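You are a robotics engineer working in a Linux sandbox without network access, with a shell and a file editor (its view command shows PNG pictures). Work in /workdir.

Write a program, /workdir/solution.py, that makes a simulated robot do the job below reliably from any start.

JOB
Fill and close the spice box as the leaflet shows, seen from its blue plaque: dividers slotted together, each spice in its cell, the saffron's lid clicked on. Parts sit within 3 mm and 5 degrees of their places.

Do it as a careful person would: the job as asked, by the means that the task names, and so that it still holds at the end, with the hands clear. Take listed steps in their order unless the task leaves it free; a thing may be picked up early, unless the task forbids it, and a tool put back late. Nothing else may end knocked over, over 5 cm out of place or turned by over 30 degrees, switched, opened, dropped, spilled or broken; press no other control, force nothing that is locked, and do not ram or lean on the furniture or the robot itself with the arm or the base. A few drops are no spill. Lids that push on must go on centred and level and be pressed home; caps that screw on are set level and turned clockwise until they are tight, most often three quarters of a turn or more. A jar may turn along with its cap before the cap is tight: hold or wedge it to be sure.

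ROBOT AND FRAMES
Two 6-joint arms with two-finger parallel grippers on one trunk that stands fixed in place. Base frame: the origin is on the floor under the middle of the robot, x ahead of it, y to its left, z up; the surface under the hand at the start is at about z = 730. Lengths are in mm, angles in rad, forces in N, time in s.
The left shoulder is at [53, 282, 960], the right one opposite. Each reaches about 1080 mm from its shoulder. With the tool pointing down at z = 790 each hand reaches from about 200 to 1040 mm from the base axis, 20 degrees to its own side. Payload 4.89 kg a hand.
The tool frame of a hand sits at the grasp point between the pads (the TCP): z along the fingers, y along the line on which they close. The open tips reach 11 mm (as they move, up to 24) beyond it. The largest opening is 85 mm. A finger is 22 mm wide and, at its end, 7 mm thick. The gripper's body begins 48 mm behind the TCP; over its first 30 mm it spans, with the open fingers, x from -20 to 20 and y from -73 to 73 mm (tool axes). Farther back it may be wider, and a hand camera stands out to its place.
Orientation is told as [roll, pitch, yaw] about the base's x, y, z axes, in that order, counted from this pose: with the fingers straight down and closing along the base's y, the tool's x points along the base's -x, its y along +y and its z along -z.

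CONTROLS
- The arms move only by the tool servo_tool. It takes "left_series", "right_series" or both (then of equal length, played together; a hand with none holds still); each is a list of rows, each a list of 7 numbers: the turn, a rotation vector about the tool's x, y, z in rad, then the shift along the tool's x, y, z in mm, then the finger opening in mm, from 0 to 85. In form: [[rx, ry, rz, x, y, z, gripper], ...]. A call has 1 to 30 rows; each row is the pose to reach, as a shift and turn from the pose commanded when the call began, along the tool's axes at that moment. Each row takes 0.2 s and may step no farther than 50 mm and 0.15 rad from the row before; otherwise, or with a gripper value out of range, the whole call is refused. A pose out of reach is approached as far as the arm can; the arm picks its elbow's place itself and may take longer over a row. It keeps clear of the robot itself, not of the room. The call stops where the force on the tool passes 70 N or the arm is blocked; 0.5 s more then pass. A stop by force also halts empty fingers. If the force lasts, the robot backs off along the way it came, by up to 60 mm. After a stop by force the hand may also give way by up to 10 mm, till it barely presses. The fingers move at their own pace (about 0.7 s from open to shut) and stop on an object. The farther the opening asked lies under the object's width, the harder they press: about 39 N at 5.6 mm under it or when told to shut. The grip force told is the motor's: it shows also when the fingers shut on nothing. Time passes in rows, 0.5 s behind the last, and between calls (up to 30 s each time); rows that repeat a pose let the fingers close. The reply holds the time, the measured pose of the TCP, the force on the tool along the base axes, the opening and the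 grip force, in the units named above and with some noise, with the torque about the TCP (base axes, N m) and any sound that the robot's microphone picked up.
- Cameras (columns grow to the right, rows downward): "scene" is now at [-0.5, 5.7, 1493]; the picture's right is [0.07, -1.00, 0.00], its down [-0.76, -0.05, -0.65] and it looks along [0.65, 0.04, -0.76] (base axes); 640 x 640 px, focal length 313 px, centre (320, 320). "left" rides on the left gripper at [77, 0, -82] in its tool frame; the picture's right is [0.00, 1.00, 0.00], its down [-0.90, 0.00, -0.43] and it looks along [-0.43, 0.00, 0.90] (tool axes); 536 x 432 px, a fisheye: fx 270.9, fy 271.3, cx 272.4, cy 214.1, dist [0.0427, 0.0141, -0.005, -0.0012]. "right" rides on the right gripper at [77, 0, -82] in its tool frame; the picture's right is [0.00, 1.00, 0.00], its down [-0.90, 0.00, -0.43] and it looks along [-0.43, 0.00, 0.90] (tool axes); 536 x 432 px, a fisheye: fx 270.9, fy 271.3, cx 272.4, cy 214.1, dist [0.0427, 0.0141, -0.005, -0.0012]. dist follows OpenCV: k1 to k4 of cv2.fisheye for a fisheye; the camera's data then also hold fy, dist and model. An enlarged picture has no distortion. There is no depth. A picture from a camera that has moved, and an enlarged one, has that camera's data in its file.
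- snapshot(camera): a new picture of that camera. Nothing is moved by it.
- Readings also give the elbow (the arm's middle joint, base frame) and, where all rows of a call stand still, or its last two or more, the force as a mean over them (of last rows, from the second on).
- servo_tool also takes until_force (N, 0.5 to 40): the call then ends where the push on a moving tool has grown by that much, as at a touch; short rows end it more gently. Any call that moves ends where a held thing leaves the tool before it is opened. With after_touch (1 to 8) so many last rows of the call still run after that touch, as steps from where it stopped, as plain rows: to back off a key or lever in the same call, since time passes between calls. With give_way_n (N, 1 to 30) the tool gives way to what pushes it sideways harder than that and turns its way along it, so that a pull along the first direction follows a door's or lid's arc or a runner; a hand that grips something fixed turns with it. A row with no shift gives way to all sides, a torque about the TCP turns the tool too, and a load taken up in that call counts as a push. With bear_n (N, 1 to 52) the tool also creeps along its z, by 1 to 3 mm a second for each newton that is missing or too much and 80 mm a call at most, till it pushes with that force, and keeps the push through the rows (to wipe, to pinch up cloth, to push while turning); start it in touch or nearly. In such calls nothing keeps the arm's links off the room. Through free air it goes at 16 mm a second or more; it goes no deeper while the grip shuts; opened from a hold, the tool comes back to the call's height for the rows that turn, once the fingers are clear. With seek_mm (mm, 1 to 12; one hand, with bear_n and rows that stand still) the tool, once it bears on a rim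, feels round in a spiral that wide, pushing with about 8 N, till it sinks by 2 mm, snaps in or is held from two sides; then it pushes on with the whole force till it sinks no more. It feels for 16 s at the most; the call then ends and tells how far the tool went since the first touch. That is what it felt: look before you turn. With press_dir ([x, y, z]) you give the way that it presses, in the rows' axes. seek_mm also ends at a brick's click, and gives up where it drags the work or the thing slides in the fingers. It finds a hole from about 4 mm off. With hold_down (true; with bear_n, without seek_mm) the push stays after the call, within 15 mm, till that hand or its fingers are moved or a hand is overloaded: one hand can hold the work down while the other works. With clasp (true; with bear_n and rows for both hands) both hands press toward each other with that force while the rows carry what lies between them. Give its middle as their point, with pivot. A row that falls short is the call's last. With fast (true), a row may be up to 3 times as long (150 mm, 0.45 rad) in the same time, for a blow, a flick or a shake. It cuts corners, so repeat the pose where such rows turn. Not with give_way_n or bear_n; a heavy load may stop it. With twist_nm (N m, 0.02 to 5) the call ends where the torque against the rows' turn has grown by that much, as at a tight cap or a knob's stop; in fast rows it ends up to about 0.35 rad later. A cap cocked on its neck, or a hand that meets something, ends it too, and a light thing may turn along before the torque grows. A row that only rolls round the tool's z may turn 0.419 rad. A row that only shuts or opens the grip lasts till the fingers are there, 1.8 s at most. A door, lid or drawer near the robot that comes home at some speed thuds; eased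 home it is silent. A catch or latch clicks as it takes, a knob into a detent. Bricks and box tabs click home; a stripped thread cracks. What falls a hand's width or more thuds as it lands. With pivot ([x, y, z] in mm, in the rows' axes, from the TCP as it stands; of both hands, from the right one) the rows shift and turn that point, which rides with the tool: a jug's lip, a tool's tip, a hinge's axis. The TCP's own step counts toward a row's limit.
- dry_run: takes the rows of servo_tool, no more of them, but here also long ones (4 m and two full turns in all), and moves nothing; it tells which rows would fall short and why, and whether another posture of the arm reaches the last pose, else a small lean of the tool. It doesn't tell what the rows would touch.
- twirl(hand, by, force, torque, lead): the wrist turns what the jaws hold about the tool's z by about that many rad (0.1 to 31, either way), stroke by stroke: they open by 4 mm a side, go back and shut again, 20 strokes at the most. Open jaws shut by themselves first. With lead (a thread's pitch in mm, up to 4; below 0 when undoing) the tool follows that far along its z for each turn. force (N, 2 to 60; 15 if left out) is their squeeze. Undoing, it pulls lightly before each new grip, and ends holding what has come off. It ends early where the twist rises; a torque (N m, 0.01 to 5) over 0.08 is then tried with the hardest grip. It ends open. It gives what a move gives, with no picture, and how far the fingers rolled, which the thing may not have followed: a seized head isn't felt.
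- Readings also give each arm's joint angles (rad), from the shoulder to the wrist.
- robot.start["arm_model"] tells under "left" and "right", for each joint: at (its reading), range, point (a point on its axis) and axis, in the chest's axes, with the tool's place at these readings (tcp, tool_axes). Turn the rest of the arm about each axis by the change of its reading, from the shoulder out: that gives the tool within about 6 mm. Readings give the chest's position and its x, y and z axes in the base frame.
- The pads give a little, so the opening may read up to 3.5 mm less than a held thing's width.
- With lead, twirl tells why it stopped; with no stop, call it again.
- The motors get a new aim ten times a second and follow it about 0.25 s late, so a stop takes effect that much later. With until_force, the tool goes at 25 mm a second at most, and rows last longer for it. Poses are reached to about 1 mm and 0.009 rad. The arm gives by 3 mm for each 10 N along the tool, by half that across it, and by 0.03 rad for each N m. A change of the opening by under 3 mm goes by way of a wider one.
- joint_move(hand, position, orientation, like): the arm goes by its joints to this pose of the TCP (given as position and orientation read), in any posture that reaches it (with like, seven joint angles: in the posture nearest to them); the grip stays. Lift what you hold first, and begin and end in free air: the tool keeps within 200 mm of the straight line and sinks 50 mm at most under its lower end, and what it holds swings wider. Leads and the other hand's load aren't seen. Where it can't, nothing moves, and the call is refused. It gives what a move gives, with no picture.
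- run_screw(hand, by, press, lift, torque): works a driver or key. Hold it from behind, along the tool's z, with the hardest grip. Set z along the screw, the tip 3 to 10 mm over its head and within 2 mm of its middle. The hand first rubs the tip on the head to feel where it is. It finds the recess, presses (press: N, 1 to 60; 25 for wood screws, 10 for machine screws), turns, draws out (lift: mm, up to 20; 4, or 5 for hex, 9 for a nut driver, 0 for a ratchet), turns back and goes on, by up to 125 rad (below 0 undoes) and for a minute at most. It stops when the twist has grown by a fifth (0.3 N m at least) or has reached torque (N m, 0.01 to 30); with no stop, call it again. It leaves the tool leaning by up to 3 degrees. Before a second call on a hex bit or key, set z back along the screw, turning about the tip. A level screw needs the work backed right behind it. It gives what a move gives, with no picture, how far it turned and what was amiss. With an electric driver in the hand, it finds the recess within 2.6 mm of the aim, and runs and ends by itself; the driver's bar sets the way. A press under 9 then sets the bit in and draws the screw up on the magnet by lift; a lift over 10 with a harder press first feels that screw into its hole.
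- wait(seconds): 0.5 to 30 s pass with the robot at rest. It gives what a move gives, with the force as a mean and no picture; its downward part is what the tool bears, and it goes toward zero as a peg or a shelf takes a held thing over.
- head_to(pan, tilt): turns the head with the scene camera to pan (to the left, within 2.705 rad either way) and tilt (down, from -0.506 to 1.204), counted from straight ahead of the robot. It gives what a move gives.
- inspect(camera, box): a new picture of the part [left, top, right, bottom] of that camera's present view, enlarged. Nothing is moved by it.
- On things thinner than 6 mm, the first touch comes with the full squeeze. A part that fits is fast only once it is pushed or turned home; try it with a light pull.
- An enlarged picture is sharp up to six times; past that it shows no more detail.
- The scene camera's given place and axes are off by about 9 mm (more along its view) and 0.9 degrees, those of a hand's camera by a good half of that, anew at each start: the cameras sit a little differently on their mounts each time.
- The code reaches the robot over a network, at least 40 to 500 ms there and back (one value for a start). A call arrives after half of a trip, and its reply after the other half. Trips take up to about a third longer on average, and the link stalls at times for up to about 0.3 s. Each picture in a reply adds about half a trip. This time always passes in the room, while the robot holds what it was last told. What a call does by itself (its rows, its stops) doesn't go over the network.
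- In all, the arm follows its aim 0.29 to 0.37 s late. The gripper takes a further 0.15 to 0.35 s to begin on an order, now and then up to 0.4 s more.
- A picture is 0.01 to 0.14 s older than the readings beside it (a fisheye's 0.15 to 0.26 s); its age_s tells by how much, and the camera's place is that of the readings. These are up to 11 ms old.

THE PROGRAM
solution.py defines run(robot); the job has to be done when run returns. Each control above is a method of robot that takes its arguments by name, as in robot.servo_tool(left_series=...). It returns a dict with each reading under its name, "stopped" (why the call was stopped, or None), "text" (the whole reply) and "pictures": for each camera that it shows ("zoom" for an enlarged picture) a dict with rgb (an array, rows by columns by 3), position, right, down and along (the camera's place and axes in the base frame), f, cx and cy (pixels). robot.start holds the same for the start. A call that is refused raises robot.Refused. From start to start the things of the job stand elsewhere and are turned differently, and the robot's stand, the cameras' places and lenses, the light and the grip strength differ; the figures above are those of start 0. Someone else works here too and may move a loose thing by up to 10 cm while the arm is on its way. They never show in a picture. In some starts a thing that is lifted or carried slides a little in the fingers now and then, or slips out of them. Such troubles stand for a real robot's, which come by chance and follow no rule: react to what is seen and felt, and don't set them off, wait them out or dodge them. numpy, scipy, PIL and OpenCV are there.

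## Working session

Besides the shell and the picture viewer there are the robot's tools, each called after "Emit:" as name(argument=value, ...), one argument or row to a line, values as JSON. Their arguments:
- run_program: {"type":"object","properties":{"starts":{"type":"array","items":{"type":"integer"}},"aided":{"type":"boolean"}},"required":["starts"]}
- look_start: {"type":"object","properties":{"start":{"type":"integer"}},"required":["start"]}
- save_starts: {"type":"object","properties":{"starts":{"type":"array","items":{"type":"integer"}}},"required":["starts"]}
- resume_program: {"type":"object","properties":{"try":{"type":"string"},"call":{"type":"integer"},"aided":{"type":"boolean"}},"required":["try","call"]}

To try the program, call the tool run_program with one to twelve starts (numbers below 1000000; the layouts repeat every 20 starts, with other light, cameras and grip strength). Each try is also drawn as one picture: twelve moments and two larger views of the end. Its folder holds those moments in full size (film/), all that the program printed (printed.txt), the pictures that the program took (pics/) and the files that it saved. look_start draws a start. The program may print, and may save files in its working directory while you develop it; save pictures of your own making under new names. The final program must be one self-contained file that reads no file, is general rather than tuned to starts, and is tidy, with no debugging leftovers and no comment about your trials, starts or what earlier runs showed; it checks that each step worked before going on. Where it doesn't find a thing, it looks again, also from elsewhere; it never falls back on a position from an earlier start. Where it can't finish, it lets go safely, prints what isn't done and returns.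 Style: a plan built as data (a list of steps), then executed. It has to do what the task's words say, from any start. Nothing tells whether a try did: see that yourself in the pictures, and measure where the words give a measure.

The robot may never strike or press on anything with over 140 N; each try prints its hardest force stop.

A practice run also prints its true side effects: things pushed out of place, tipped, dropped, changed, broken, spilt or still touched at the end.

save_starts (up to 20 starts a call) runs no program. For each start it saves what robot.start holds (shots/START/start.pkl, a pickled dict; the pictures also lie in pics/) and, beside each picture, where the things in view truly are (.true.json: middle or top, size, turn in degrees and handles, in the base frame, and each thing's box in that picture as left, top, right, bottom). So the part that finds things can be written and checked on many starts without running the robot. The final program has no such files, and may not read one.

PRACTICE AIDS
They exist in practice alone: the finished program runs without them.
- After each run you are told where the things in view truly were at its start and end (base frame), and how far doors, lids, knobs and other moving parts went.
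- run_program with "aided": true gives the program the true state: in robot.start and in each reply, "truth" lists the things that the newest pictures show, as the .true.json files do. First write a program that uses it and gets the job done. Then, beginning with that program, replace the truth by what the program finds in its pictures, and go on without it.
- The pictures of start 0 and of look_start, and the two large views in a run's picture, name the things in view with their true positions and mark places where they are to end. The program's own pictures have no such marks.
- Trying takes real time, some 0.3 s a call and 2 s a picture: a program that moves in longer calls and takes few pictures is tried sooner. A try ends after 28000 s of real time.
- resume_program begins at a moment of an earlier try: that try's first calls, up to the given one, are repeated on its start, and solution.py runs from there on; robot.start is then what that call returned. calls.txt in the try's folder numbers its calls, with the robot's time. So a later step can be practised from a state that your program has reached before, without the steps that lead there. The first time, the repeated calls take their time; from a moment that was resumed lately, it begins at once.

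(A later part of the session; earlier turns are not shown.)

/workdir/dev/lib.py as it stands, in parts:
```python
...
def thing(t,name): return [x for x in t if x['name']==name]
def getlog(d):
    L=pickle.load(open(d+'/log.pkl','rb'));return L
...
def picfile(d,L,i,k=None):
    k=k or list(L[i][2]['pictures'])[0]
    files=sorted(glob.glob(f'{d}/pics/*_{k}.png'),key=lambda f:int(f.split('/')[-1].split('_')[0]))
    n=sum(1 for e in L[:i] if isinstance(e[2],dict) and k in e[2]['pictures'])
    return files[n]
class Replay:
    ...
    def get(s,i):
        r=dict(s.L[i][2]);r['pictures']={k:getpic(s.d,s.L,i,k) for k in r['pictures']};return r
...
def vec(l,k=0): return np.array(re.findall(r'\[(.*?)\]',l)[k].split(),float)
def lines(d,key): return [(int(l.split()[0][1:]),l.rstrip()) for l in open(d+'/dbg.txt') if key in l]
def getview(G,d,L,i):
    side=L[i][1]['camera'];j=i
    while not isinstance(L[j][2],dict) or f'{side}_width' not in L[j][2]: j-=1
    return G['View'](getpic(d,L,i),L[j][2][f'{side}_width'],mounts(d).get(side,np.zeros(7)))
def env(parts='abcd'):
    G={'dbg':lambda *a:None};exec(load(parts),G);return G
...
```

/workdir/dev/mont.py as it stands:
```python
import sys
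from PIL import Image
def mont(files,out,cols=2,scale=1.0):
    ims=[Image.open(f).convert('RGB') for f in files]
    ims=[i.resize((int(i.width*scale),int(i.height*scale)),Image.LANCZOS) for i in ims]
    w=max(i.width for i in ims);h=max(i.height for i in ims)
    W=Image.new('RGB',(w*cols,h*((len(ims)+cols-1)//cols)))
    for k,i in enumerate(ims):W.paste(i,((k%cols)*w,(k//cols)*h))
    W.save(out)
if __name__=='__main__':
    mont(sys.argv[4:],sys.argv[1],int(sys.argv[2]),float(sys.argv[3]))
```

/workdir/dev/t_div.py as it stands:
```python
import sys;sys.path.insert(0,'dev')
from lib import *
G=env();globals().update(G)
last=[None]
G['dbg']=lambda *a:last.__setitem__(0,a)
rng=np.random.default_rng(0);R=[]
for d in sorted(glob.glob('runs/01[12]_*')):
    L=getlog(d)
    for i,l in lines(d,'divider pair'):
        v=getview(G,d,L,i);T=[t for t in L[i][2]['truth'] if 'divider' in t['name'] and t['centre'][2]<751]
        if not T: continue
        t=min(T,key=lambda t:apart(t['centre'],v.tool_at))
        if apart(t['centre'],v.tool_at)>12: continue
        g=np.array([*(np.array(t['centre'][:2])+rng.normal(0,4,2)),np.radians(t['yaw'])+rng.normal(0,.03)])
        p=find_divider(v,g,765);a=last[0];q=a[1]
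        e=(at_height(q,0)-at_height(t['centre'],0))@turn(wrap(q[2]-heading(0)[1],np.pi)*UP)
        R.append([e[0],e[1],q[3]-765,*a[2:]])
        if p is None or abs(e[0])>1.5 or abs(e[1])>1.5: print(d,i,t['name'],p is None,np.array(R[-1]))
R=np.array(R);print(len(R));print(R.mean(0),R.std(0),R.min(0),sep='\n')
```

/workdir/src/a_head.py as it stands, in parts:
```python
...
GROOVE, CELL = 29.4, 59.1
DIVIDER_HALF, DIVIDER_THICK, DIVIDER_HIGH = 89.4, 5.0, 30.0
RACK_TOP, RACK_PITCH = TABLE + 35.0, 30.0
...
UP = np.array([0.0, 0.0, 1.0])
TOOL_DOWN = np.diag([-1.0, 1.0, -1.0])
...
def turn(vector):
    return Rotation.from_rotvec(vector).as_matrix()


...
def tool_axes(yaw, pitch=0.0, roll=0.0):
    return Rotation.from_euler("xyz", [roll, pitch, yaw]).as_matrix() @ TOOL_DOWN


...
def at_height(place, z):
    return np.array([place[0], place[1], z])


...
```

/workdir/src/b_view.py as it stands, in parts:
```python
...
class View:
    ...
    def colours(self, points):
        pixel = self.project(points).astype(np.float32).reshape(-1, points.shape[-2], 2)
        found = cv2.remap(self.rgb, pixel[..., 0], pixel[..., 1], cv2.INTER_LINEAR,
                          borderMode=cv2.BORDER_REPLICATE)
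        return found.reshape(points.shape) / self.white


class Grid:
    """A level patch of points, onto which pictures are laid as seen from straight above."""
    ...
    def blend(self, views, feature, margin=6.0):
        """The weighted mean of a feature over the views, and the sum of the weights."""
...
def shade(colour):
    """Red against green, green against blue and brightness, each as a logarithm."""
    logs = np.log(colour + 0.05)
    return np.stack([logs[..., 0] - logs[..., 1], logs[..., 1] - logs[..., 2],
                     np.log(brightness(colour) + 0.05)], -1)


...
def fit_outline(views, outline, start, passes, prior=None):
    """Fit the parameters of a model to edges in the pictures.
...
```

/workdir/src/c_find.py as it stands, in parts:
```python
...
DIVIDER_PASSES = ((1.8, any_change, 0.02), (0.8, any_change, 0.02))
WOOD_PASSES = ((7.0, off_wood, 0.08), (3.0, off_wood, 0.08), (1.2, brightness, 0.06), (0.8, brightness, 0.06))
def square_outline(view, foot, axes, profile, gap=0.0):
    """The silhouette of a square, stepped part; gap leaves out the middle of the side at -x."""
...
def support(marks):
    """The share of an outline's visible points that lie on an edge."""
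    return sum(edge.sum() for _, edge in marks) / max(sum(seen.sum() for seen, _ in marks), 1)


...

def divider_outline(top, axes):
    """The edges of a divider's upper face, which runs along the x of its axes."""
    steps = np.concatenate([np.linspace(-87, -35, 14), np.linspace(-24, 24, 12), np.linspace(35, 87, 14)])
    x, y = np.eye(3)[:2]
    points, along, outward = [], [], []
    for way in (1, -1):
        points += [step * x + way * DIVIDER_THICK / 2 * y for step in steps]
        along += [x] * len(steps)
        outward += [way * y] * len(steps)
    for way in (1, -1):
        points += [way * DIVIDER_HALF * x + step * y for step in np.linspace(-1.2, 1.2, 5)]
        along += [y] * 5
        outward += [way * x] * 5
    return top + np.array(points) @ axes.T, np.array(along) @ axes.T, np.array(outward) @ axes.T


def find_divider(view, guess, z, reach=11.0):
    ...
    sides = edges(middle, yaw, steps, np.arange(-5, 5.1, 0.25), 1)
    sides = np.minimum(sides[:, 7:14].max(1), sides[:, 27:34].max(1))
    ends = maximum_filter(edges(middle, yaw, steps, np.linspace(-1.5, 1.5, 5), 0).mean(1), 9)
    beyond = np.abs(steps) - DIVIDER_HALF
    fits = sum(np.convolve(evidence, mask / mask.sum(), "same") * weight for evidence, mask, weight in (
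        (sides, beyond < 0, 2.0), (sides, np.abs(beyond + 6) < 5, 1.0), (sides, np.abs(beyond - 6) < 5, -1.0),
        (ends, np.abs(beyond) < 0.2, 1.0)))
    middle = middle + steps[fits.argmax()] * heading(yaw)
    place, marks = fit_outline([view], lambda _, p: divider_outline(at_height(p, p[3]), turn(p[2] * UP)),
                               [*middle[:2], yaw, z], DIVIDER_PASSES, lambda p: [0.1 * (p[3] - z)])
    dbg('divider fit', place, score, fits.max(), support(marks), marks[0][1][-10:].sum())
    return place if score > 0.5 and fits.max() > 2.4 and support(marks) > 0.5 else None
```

```bash
cd /workdir && python3 - <<'E'
p='/workdir/src/c_find.py';s=open(p).read()
s=s.replace("def divider_outline(top, axes):","def divider_outline(top, axes, thick=DIVIDER_THICK):")
s=s.replace("step * x + way * DIVIDER_THICK / 2 * y","step * x + way * thick / 2 * y")
s=s.replace("""divider_outline(at_height(p, p[3]), turn(p[2] * UP)),
                               [*middle[:2], yaw, z], DIVIDER_PASSES, lambda p: [0.1 * (p[3] - z)])""","""divider_outline(at_height(p, p[3]), turn(p[2] * UP), p[4]),
                               [*middle[:2], yaw, z, DIVIDER_THICK], DIVIDER_PASSES)""")
s=s.replace("return place if score","return place[:4] if score")
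open(p,'w').write(s)
p='/workdir/src/a_head.py';s=open(p).read()
s=s.replace("= 89.4, 5.0","= 89.6, 5.0")
open(p,'w').write(s)
E
sed -i 's/R.append(\[e\[0\],e\[1\],q\[3\]-765,/R.append([e[0],e[1],q[3]-765,q[4],/; s/abs(e\[1\])>1.5/abs(e[1])>2.5 or abs(q[3]-765.5)>1.5/' dev/t_div.py; python3 dev/t_div.py
cat > dev/t_hd.py <<'E'
import sys;sys.path.insert(0,'dev')
from lib import *
G=env();globals().update(G)
for d in sorted(glob.glob('runs/012_*')):
    L=getlog(d)
    for i,l in lines(d,' held ['):
        T=[t for t in L[i][2].get('truth',[]) if 'divider' in t['name']]
        if abs(vec(l)[2]-4)>3.5: continue
        j=next(k for k in range(i,len(L)) if L[k][0]=='inspect')
        if L[j-1][0]!='snapshot': continue
        out=[]
        for k in (i,j-1,j):
            v=getview(G,d,L,k)
            t=min([t for t in L[k][2]['truth'] if 'divider' in t['name']],key=lambda t:np.linalg.norm(np.array(t['centre'])-v.tool_at+[0,0,19]))
            q0=(np.array(t['centre'])+15*UP-v.tool_at)@v.tool_axes
            if abs(q0[0])>5: break
            def outl(_,p): return divider_outline(v.tool_at+v.tool_axes@p[:3],v.tool_axes@TOOL_DOWN@turn(p[3]*UP),p[4])
            p,m=fit_outline([v],outl,[*q0,0,5],DIVIDER_PASSES,lambda p:[10*(p[2]-q0[2])])
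            out.append(f'{q0} -> {p[:2]} yaw {1000*p[3]:.0f} w {p[4]:.2f} {support(m):.2f} {m[0][1][-10:-5].sum()}{m[0][1][-5:].sum()}')
        if out: print(d[-2:],i,t['name'][:4],' | '.join(out))
E
python3 dev/t_hd.py
```

```text
69
[0.26 0.38 0.79 4.92 0.99 3.95 0.92 9.97]
[0.68 0.9  0.22 0.19 0.01 0.04 0.06 0.17]
[-1.06 -1.6   0.35  4.49  0.94  3.81  0.77  9.  ]
24 71 dark [-1.3   0.59  3.4 ] -> [-0.09  0.11] yaw -1 w 5.01 0.77 05 | [ 0.78 -0.83  3.87] -> [1.96 0.02] yaw -1 w 4.78 0.82 05 | [ 0.78 -0.83  3.87] -> [-0.22  0.25] yaw 0 w 4.99 0.69 02
24 90 pale [1.49 0.02 3.16] -> [1.98 0.15] yaw 2 w 4.91 0.95 05 | [ 1.22 -0.49  3.4 ] -> [6.4  0.23] yaw -1 w 5.54 0.70 00 | [ 1.21 -0.49  3.39] -> [20.14  0.68] yaw -1 w 5.46 0.78 00
24 158 pale [1.23 0.78 4.47] -> [1.68 0.23] yaw 1 w 5.20 0.79 05 | [ 1.15 -0.5   4.71] -> [2.16 0.25] yaw -2 w 5.59 0.88 05 | [ 1.15 -0.5   4.71] -> [2.02 0.49] yaw -0 w 5.49 0.82 05
25 77 dark [ 3.09 -0.93  4.18] -> [ 1.8  -0.02] yaw 2 w 4.86 0.72 05 | [2.03 0.96 3.98] -> [ 1.91 -0.23] yaw -1 w 4.89 0.87 05 | [2.13 1.05 3.98] -> [1.78 0.18] yaw 3 w 4.96 0.82 05
25 100 pale [ 2.52 -1.25  3.86] -> [ 2.16 -0.19] yaw 0 w 5.12 0.98 05 | [2.89 0.67 4.04] -> [ 2.1  -0.14] yaw 1 w 5.30 0.97 05 | [2.88 0.57 4.03] -> [2.13 0.06] yaw 2 w 5.20 0.93 05
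25 153 pale [ 2.15 -1.08  2.9 ] -> [ 1.19 -0.18] yaw 1 w 4.99 0.95 05 | [2.39 0.27 2.74] -> [ 1.09 -0.18] yaw 1 w 5.22 1.00 05 | [2.52 0.24 2.37] -> [2.75 0.04] yaw 2 w 5.11 0.88 00
26 52 dark [1.06 0.38 3.56] -> [0.87 0.19] yaw -1 w 4.90 0.90 05 | [ 0.46 -0.65  3.94] -> [0.98 0.15] yaw -1 w 5.08 0.90 05 | [ 0.46 -0.64  3.94] -> [0.93 0.26] yaw -2 w 5.05 0.92 05
26 73 dark [-1.33  0.7   4.84] -> [-0.54  0.28] yaw 1 w 4.97 0.87 05 | [-0.94 -0.52  4.52] -> [-0.57 -0.35] yaw -7 w 5.10 0.72 05 | [-0.94 -0.52  4.52] -> [-0.61  0.16] yaw -2 w 4.98 0.87 05
26 94 pale [-0.81  0.43  5.13] -> [-0.66 -0.35] yaw -2 w 5.61 0.85 05 | [-0.99  1.11  5.42] -> [-0.57  0.07] yaw -1 w 5.10 0.59 05 | [-0.99  1.11  5.42] -> [-0.62  0.31] yaw -1 w 4.91 0.59 05
26 115 pale [-0.52  1.1   4.18] -> [ 0.25 -0.16] yaw -0 w 5.43 0.72 05 | [0.16 1.3  3.67] -> [0.15 0.37] yaw -2 w 4.22 0.85 05 | [0.16 1.3  3.67] -> [0.03 0.11] yaw -1 w 5.19 0.67 05
27 52 dark [ 1.65 -1.56  4.54] -> [ 1.69 -1.49] yaw -2 w 2.83 0.31 04 | [ 1.57 -0.77  4.25] -> [1.68 0.53] yaw -2 w 4.83 0.69 05 | [ 1.57 -0.77  4.25] -> [1.64 0.69] yaw -1 w 4.88 0.74 05
27 105 dark [ 0.16 -0.95  3.72] -> [ 0.4 -0.1] yaw -3 w 5.86 0.59 05 | [ 0.34 -1.84  3.97] -> [-7.73  0.49] yaw 47 w 4.51 0.26 00 | [ 0.34 -1.83  3.97] -> [ 0.21 -1.43] yaw 21 w 4.53 0.20 01
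27 129 pale [ 1.65 -0.77  3.85] -> [1.32 0.37] yaw -2 w 5.28 0.95 05 | [ 1.86 -0.22  4.11] -> [1.43 0.5 ] yaw -1 w 5.55 1.00 05 | [ 1.86 -0.22  4.11] -> [1.34 0.59] yaw -2 w 5.48 0.92 05
27 154 pale [ 2.76 37.53  3.43] -> [-17.61  41.44] yaw 160 w 4.82 0.20 00 | [ 1.91  0.15 43.6 ] -> [1.75 0.83] yaw 2 w 6.73 0.56 05 | [ 2.01  0.16 43.6 ] -> [1.74 1.05] yaw 3 w 6.61 0.56 05
28 52 dark [ 2.91 -0.05  3.15] -> [2.13 0.02] yaw -2 w 4.93 0.85 05 | [ 1.21 -0.73  3.57] -> [2.16 0.06] yaw -1 w 4.68 0.88 05 | [ 1.2  -0.73  2.57] -> [2.06 0.33] yaw -1 w 4.88 0.36 04
28 82 dark [ 2.55 -0.15  4.19] -> [ 1.85 -0.15] yaw -4 w 4.95 0.85 05 | [ 2.22 -0.06  7.03] -> [ 2.01 -0.4 ] yaw -12 w 4.84 0.77 05 | [ 2.22 -0.06  7.03] -> [1.91 0.03] yaw -6 w 4.69 0.72 05
28 162 pale [2.85 0.   2.4 ] -> [2.19 0.15] yaw -1 w 5.07 0.98 05 | [ 2.58 -0.84  2.  ] -> [ 2.29 -0.  ] yaw -4 w 5.37 0.90 05 | [ 2.57 -0.84  1.99] -> [2.13 0.25] yaw -2 w 5.39 0.73 05
29 113 pale [ 4.86 -0.47  3.48] -> [ 4.46 -0.02] yaw -3 w 5.01 0.90 05Traceback (most recent call last):
  File "/workdir/dev/t_hd.py", line 9, in <module>
    j=next(k for k in range(i,len(L)) if L[k][0]=='inspect')
StopIteration
```

```bash
cd /workdir && tail -9 runs/012_start27/dbg.txt | cut -c1-170; python3 - <<'E'
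import sys;sys.path.insert(0,'dev')
from lib import *
L=getlog('runs/012_start27')
for e in L[-6:]:
    if e[0]=='servo_tool': print(np.round(e[1]['left_series'][-1],2),[l for l in e[2]['text'].split('\n') if not l.startswith(('clock','left_','right_','chest','head'))], e[2]['left_joint angles'])
E
awk '/STEP fit_cap/{p=1} p' runs/012_start24/dbg.txt | cut -c1-175 | sed -n '14,48p'
```

```text
#153    play left 5 {} None [558.19 254.27 768.98 -1.464 0.0000 -0.0120] [-0.100 -0.500 -1.400] [0.0300 0.0500 -0.0200] 0.00 
#154 held [-0.0191 1.755 3.946] [-0.0120 -0.0000 -0.0066]
#155    play left 10 {} None [559.55 254.15 839.27 -1.464 0.0000 -0.0140] [-0.900 -0.400 -1.000] [0.0100 -0.0100 0.0200] 0.00 
#156    play left 17 {} None [664.45 66.45 838.77 0.0240 0.0100 -0.0140] [-0.500 0.400 -0.800] [0.0200 0.0200 0.0000] 0.00 
#157 box [665.66 38.91 0.0262] 0.94 77
#159    play left 7 {} None [664.45 64.56 820.18 0.0160 0.0120 -0.0210] [-3.000 1.100 36.30] [-0.0500 0.470 -0.0100] 0.00 
#159 TROUBLE the left hand did not get to its place (None)
#160    play left 5 {} None [666.05 64.86 821.38 0.0160 0.0100 -0.0190] [-0.200 -0.600 0.400] [0.0000 0.0000 0.0000] 11.90 
#161    play left 4 {} None [663.95 66.26 843.88 0.0160 0.0100 -0.0190] [0.500 0.200 0.600] [-0.0100 0.0200 0.0000] 11.90 
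[   0.01   -0.01   -1.48 -198.86   83.62    0.03    0.  ] ["left joints allow a turn about the tool's z of: [3.316, -2.618]"] [0.332, 0.658, 0.0, 1.497, 2.15, 1.555, 0.356]
[-0.    0.    0.01  0.53  0.74 35.91  0.  ] ["left joints allow a turn about the tool's z of: [3.316, -2.618]"] [0.332, 0.686, 0.0, 1.506, 2.187, 1.548, 0.347]
[ 0.  0.  0.  0.  0.  0. 12.] ["left joints allow a turn about the tool's z of: [3.316, -2.618]"] [0.332, 0.684, 0.0, 1.503, 2.183, 1.548, 0.347]
[  0.     0.     0.     0.48  -0.84 -39.81  12.  ] ["left joints allow a turn about the tool's z of: [3.316, -2.618]"] [0.33, 0.649, 0.0, 1.496, 2.142, 1.548, 0.346]
#442    play right 12 {} None [642.48 177.82 860.16 0.604 0.0030 0.0000] [0.700 -0.100 -0.100] [-0.0200 -0.0300 0.0300] 53.80 
#443 box [590.45 144.00 -0.182] 0.81 84
#444 disc [595.75 146.80 783.00] [0.605 0.601 -0.268] 0.89
#444 disc fit [595.10 147.14 24.92] 0.99 72
#446    play right 9 {} None [595.38 146.40 833.53 0.604 0.0030 0.0000] [0.600 1.000 0.200] [-0.0200 -0.0100 0.0100] 53.80 
#447    play right 6 {} None [595.58 147.40 817.03 0.602 0.0000 -0.0140] [-2.500 1.400 13.80] [-0.400 -0.120 -0.0600] 53.80 
#448    play right 3 {} None [595.58 147.70 816.73 0.601 0.0040 -0.0120] [-3.600 1.000 25.00] [-0.750 -0.250 -0.100] 53.80 
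#449    play right 3 {} None [595.38 149.00 816.53 0.607 -0.0020 -0.0120] [-4.50 3.400 35.80] [-0.970 -0.370 -0.0500] 53.80 
#451    play right 30 {'until_force': 3} stopped in row 4  touch [596.43 149.41 817.26 0.609 -0.0040 -0.0180] [-0.300 1.600 2.700] [-0.0600 -0.0500 0.0000] 53.80 
#451 cap [1.541 2.380 23.71 0.0044 -0.0080 -0.0160]
#452    play right 30 {'until_force': 5} stopped in row 5  touch [595.93 149.91 816.96 0.607 -0.0030 -0.0210] [-0.700 0.200 0.900] [-0.0300 -0.0100 -0.0100] 53.80 
#452 cap [1.041 2.880 23.41 0.0024 -0.0070 -0.0190]
#453    play right 30 {'until_force': 5} stopped in row 5  touch [596.33 149.41 817.36 0.607 -0.0020 -0.0160] [-0.500 0.100 1.500] [-0.0200 0.0200 -0.0100] 53.80 
#453 cap [1.441 2.380 23.81 0.0024 -0.0060 -0.0140]
#454    play right 30 {'until_force': 5} stopped in row 5  touch [597.03 149.01 817.36 0.607 -0.0020 -0.0160] [-1.000 -0.300 0.800] [-0.0400 0.0000 -0.0200] 53.80 
#454 cap [2.141 1.980 23.81 0.0024 -0.0060 -0.0140]
#455    play right 30 {'until_force': 8} stopped in row 7  touch [597.33 149.21 817.36 0.607 -0.0020 -0.0160] [-0.500 -0.700 1.200] [-0.0700 -0.0200 0.0500] 53.80 
#455 cap [2.441 2.180 23.81 0.0024 -0.0060 -0.0140]
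#456    play right 30 {'until_force': 8} stopped in row 6  touch [597.63 149.41 817.16 0.608 -0.0040 -0.0210] [-1.300 0.200 0.700] [-0.0200 0.0100 -0.0200] 53.80 
#456 cap [2.741 2.380 23.61 0.0034 -0.0080 -0.0190]
#458    play right 5 {} None [596.93 148.33 817.36 0.607 -0.0020 -0.0100] [0.700 0.0000 -0.800] [0.0300 0.0100 -0.0300] 66.10 
#459    play right 1 {} None [597.03 148.23 830.36 0.607 -0.0020 -0.0100] [-0.200 0.500 -0.200] [0.0100 -0.0200 0.0100] 66.10 
#461    play right 5 {} None [597.00 148.23 830.52 0.607 -0.0020 -0.0100] [0.500 -0.400 0.0000] [0.0200 -0.0600 -0.0300] 0.00 
#462    play right 4 {} None [596.80 147.03 822.62 0.607 0.0040 0.0000] [0.300 0.800 -0.500] [0.0100 0.0600 -0.0100] 0.00 
#463    play right 30 {'until_force': 3} stopped in row 14 touch [597.30 147.13 812.62 0.607 0.0020 0.0000] [0.0000 0.400 1.500] [0.0000 -0.0200 0.0500] 0.00 
#463 press 5.42
#464    play right 20 {'until_force': 10} stopped in row 8  touch [597.00 147.43 812.52 0.607 0.0020 0.0000] [0.100 0.100 2.200] [0.0000 0.0000 0.0100] 0.00 
#464 press 5.32
#465    play right 20 {'until_force': 10} stopped in row 8  touch [597.00 147.33 811.42 0.608 -0.0020 0.0000] [0.200 0.200 -0.600] [0.0400 0.0100 0.0200] 0.00 (heard: snap)
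#465 press 4.22
#466    play right 19 {'until_force': 10} stopped in row 8  touch [596.50 147.23 811.32 0.608 -0.0020 0.0000] [-0.100 -0.100 1.600] [-0.0100 -0.0100 0.0000] 0.00 
#466 press 4.12
#467    play right 4 {} None [596.70 146.33 860.52 0.608 -0.0020 0.0000] [0.0000 -0.800 -0.100] [-0.0100 0.0000 -0.0300] 0.00 
#468    play right 5 {} None [596.70 146.33 860.32 0.608 -0.0020 0.0000] [0.300 0.0000 0.0000] [-0.0200 -0.0200 0.0200] 85.40 
#469 STEP fit_lid () 0
```

```bash
cd /workdir && awk '/STEP fit_lid/{p=1} p' runs/012_start26/dbg.txt | cut -c1-165 | tail -24; grep -A4 "STEP fit_cap () 0" runs/012_start26/dbg.txt | head -0; grep -B4 "TROUBLE unsupp" runs/012_start26/dbg.txt | cut -c1-160; python3 - <<'E'
import sys;sys.path.insert(0,'dev')
from lib import *
from mont import mont
d='runs/012_start26';L=getlog(d);i0=lines(d,'STEP fit_lid')[0][0]
I=[i for i in range(i0+1,len(L)) if L[i][2]['pictures']];print(I)
mont([picfile(d,L,i) for i in I],'tmp/m.png',3,0.9)
E
```

```text
#373 box [429.68 193.39 1.619] 1.00 122
#374    play left 17 {} None [871.78 443.99 925.77 0.0020 0.248 -0.0020] [0.200 -0.100 -0.100] [0.0200 0.0100 -0.0100] 85.20 
#376    play left 11 {} None [880.40 389.66 880.75 -0.677 -0.0070 0.0000] [-0.200 0.200 -0.600] [0.0100 0.0100 0.0300] 85.20 
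#377 lid [821.72 434.26 0.866] 0.57
#378    play left 4 {} None [821.17 437.63 862.36 -0.705 -0.0040 0.0030] [-0.100 0.100 -0.100] [-0.0200 0.0100 -0.0100] 45.10 
#379    play left 4 {} None [820.37 436.93 829.66 -0.705 -0.0020 0.0030] [0.300 -0.300 -0.100] [0.0000 0.0000 0.0000] 45.10 
#381    play left 3 {} None [821.68 435.50 824.54 -0.705 -0.0020 0.0030] [0.400 -0.200 0.100] [0.0000 0.0300 0.0000] 45.10 
#382    play left 3 {} None [821.28 434.10 824.94 -0.705 0.0020 -0.0030] [-0.200 0.100 -0.500] [-0.0200 0.0200 0.0000] 45.10 
#383    play left 9 {'until_force': 4} None [823.08 432.90 798.24 -0.705 0.0030 -0.0030] [0.800 0.800 -0.400] [-0.0300 -0.0200 0.0300] 45.10 
#384    play left 5 {} None [823.08 432.90 798.74 -0.705 0.0030 -0.0020] [0.900 1.300 0.800] [0.0800 -0.0600 0.0000] 26.10 
#386    play left 8 {} None [822.55 432.91 882.17 -0.705 0.0020 -0.0030] [0.700 -0.600 -3.900] [-0.0100 -0.0100 0.0300] 26.10 
#388    play left 28 {} None [430.47 195.11 880.32 0.0510 -0.0020 -0.0020] [0.600 -0.600 -2.900] [-0.0300 -0.0200 0.0100] 26.10 
#390    play left 8 {} None [432.32 194.53 839.87 0.0510 -0.0020 -0.0020] [1.000 0.0000 -3.700] [0.0200 -0.0100 0.0400] 26.10 
#391    play left 3 {} None [431.62 194.23 839.97 0.0420 0.0070 -0.0030] [0.500 -0.700 -3.700] [-0.0200 0.0000 0.0100] 26.10 
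#392    play left 7 {'until_force': 3} stopped in row 7  touch [430.82 194.73 834.17 0.0430 0.0070 -0.0050] [-0.100 0.600 -2.400] [-0.0200 -0.0600 0.0200] 26.10 
#392 depth 4.70 off [-0.736 1.109 4.70 -0.0046 0.0040 -0.0030]
#393    play left 14 {'bear_n': 3} None [430.92 194.33 831.37 0.0440 0.0050 0.0000] [0.800 -2.600 0.0000] [-0.0800 0.0000 0.100] 26.10 
#394    play left 5 {'until_force': 4} stopped in row 3  touch [430.92 194.33 831.37 0.0440 0.0040 -0.0020] [0.900 0.100 -2.300] [-0.0900 0.0100 0.0400] 26.10 
#394 depth 1.90 off [-0.636 0.709 1.905 -0.0036 0.0010 0.0000]
#396    play left 5 {} None [430.70 195.49 831.45 0.0440 0.0040 -0.0020] [-0.200 0.800 1.000] [0.0200 0.0100 0.0200] 44.40 
#397    play left 5 {} None [429.40 195.19 899.45 0.0440 0.0040 -0.0020] [0.500 -0.300 -0.100] [-0.0300 0.0200 0.0000] 44.40 
#398    play left 7 {} None [482.90 196.39 921.55 -0.0020 0.246 -0.0020] [0.400 -0.100 0.600] [0.0100 0.0100 -0.0400] 84.70 
#400    play left 5 {} None [483.56 195.78 979.94 -0.0020 0.246 -0.0020] [0.200 0.300 0.500] [-0.0100 0.0100 -0.0100] 84.70 
#401    play left 13 {} None [469.46 472.58 1059.54 -0.0020 -0.0020 -0.0050] [-0.100 -0.700 0.600] [0.0100 0.0100 0.0100] 84.70 
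#341    play left 10 {} None [741.42 37.49 861.99 -0.0070 -0.0040 -0.0070] [0.500 -0.200 0.400] [0.0000 -0.0100 0.0000] 53.40 
#342    play left 17 {} None [476.02 154.89 860.19 -0.735 -0.0020 -0.0020] [-0.700 -0.200 -0.900] [-0.0400 0.0100 -0.0200] 53.40 
#343 box [430.03 193.35 1.619] 0.78 75
#344 disc [430.33 192.40 783.00] [0.297 0.916 -0.335] 0.82
#345 TROUBLE unsupported operand type(s) for -: 'NoneType' and 'float'
[373, 375, 377, 380, 385, 387, 389, 395, 399]
```

View /workdir/tmp/m.png

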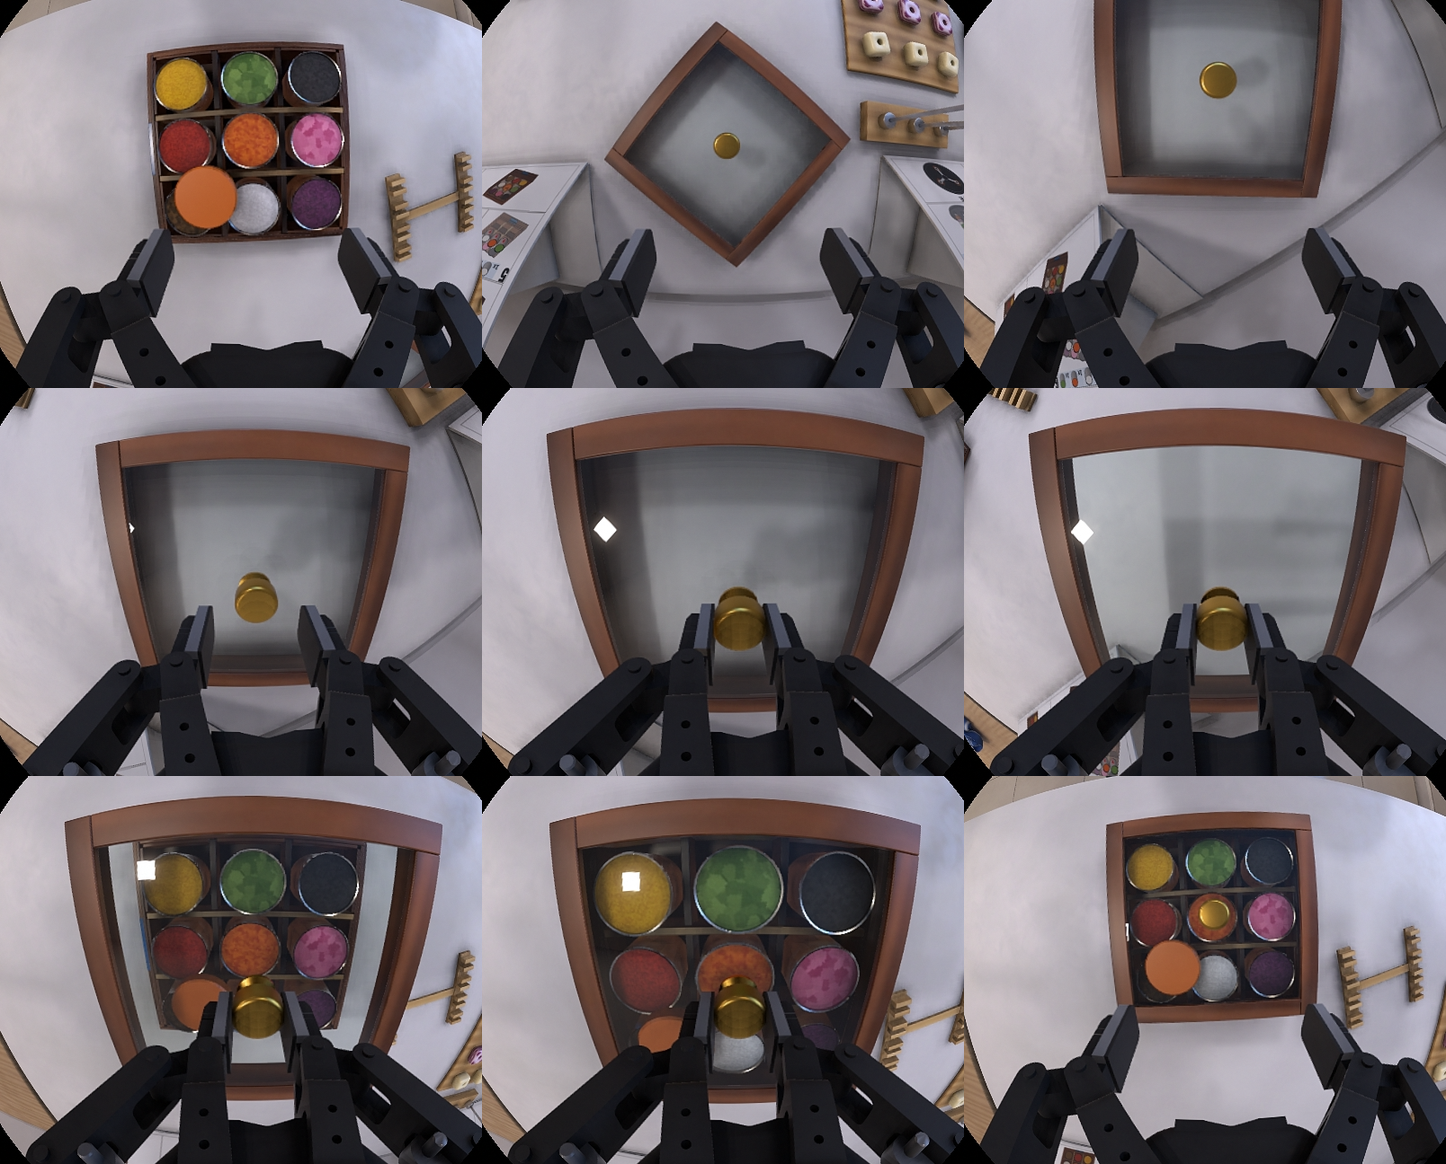

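```bash
cd /workdir && cat > dev/t_lid.py <<'E'
import sys;sys.path.insert(0,'dev')
from lib import *
G=env();globals().update(G)
for d in ('runs/012_start24','runs/012_start26','runs/012_start29'):
    L=getlog(d);i0=lines(d,'STEP fit_lid')[0][0]
    I=[i for i in range(i0+1,len(L)) if L[i][2]['pictures']][1:4]
    V=[getview(G,d,L,i) for i in I];p=vec(lines(d,' lid [')[0][1])
    t=thing(L[I[0]][2]['truth'],'spice box lid')[0]
    def out(v,q): return square_outline(v,at_height(q,730),turn(q[2]*UP),((q[3],.3),(q[3],q[4])))
    q,m=fit_outline(V,out,[*p,99.3,34],WOOD_PASSES)
    print(q,[round(support([k]),2) for k in m],t['centre'],t['yaw'])
    def out2(v,r):
        a,b,c=square_outline(v,at_height(q,730),turn(q[2]*UP),((r[0],r[1]),));s=np.abs(((a-at_height(q,730))*b).sum(1))<75
        return a[s],b[s],-c[s]
    for r0 in (86,88):
        r,m=fit_outline(V,out2,[r0,q[4]],((3,any_change,.03),(1.2,any_change,.03),(.8,any_change,.03)));print('  inner',r,[round(support([k]),2) for k in m])
    print('  shade',shade(V[0].colours(out(V[0],q)[0]-5*out(V[0],q)[2]).mean(0)))
E
python3 dev/t_lid.py; cat > dev/t_ortho2.py <<'E'
import sys;sys.path.insert(0,'dev')
from lib import *
G=env();globals().update(G)
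ims=[]
for d in sorted(glob.glob('runs/01[12]_*'))[:10]:
    L=getlog(d);I=[i for i in range(1,45) if L[i][2]['pictures']];I=I[:3]+I[-3:]
    V=[getview(G,d,L,i) for i in I];g=Grid((820,150),(330,560),731,4.0)
    im,_=g.blend(V,lambda c:c);ims.append(np.clip(im[::-1,::-1]*200,0,255).astype(np.uint8))
cv2.imwrite('tmp/m.png',np.vstack([np.hstack(ims[:5]),np.hstack(ims[5:])])[...,::-1])
E
python3 dev/t_ortho2.py
```

```text
[820.12 361.     0.14  99.51  38.36] [np.float64(0.78), np.float64(0.78), np.float64(0.87)] [821.0, 360.0, 761.0] 98.0
  inner [83.  37.7] [np.float64(0.51), np.float64(0.53), np.float64(0.86)]
  inner [89.69 38.66] [np.float64(0.22), np.float64(0.09), np.float64(0.1)]
  shade [ 0.31  0.15 -0.83]
[821.46 437.25   0.87  98.89  39.58] [np.float64(1.0), np.float64(1.0), np.float64(0.99)] [822.0, 437.0, 761.0] -130.0
  inner [82.82 38.22] [np.float64(0.71), np.float64(0.74), np.float64(0.73)]
  inner [89.41 39.19] [np.float64(0.29), np.float64(0.3), np.float64(0.21)]
  shade [ 0.33  0.19 -0.83]
[823.02 335.84  -0.02  99.13  38.95] [np.float64(0.99), np.float64(0.96), np.float64(0.95)] [822.0, 336.0, 761.0] 89.0
  inner [82.86 38.37] [np.float64(0.57), np.float64(0.38), np.float64(0.9)]
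  inner [88.23 42.04] [np.float64(0.14), np.float64(0.0), np.float64(0.12)]
  shade [ 0.32  0.19 -0.77]
```

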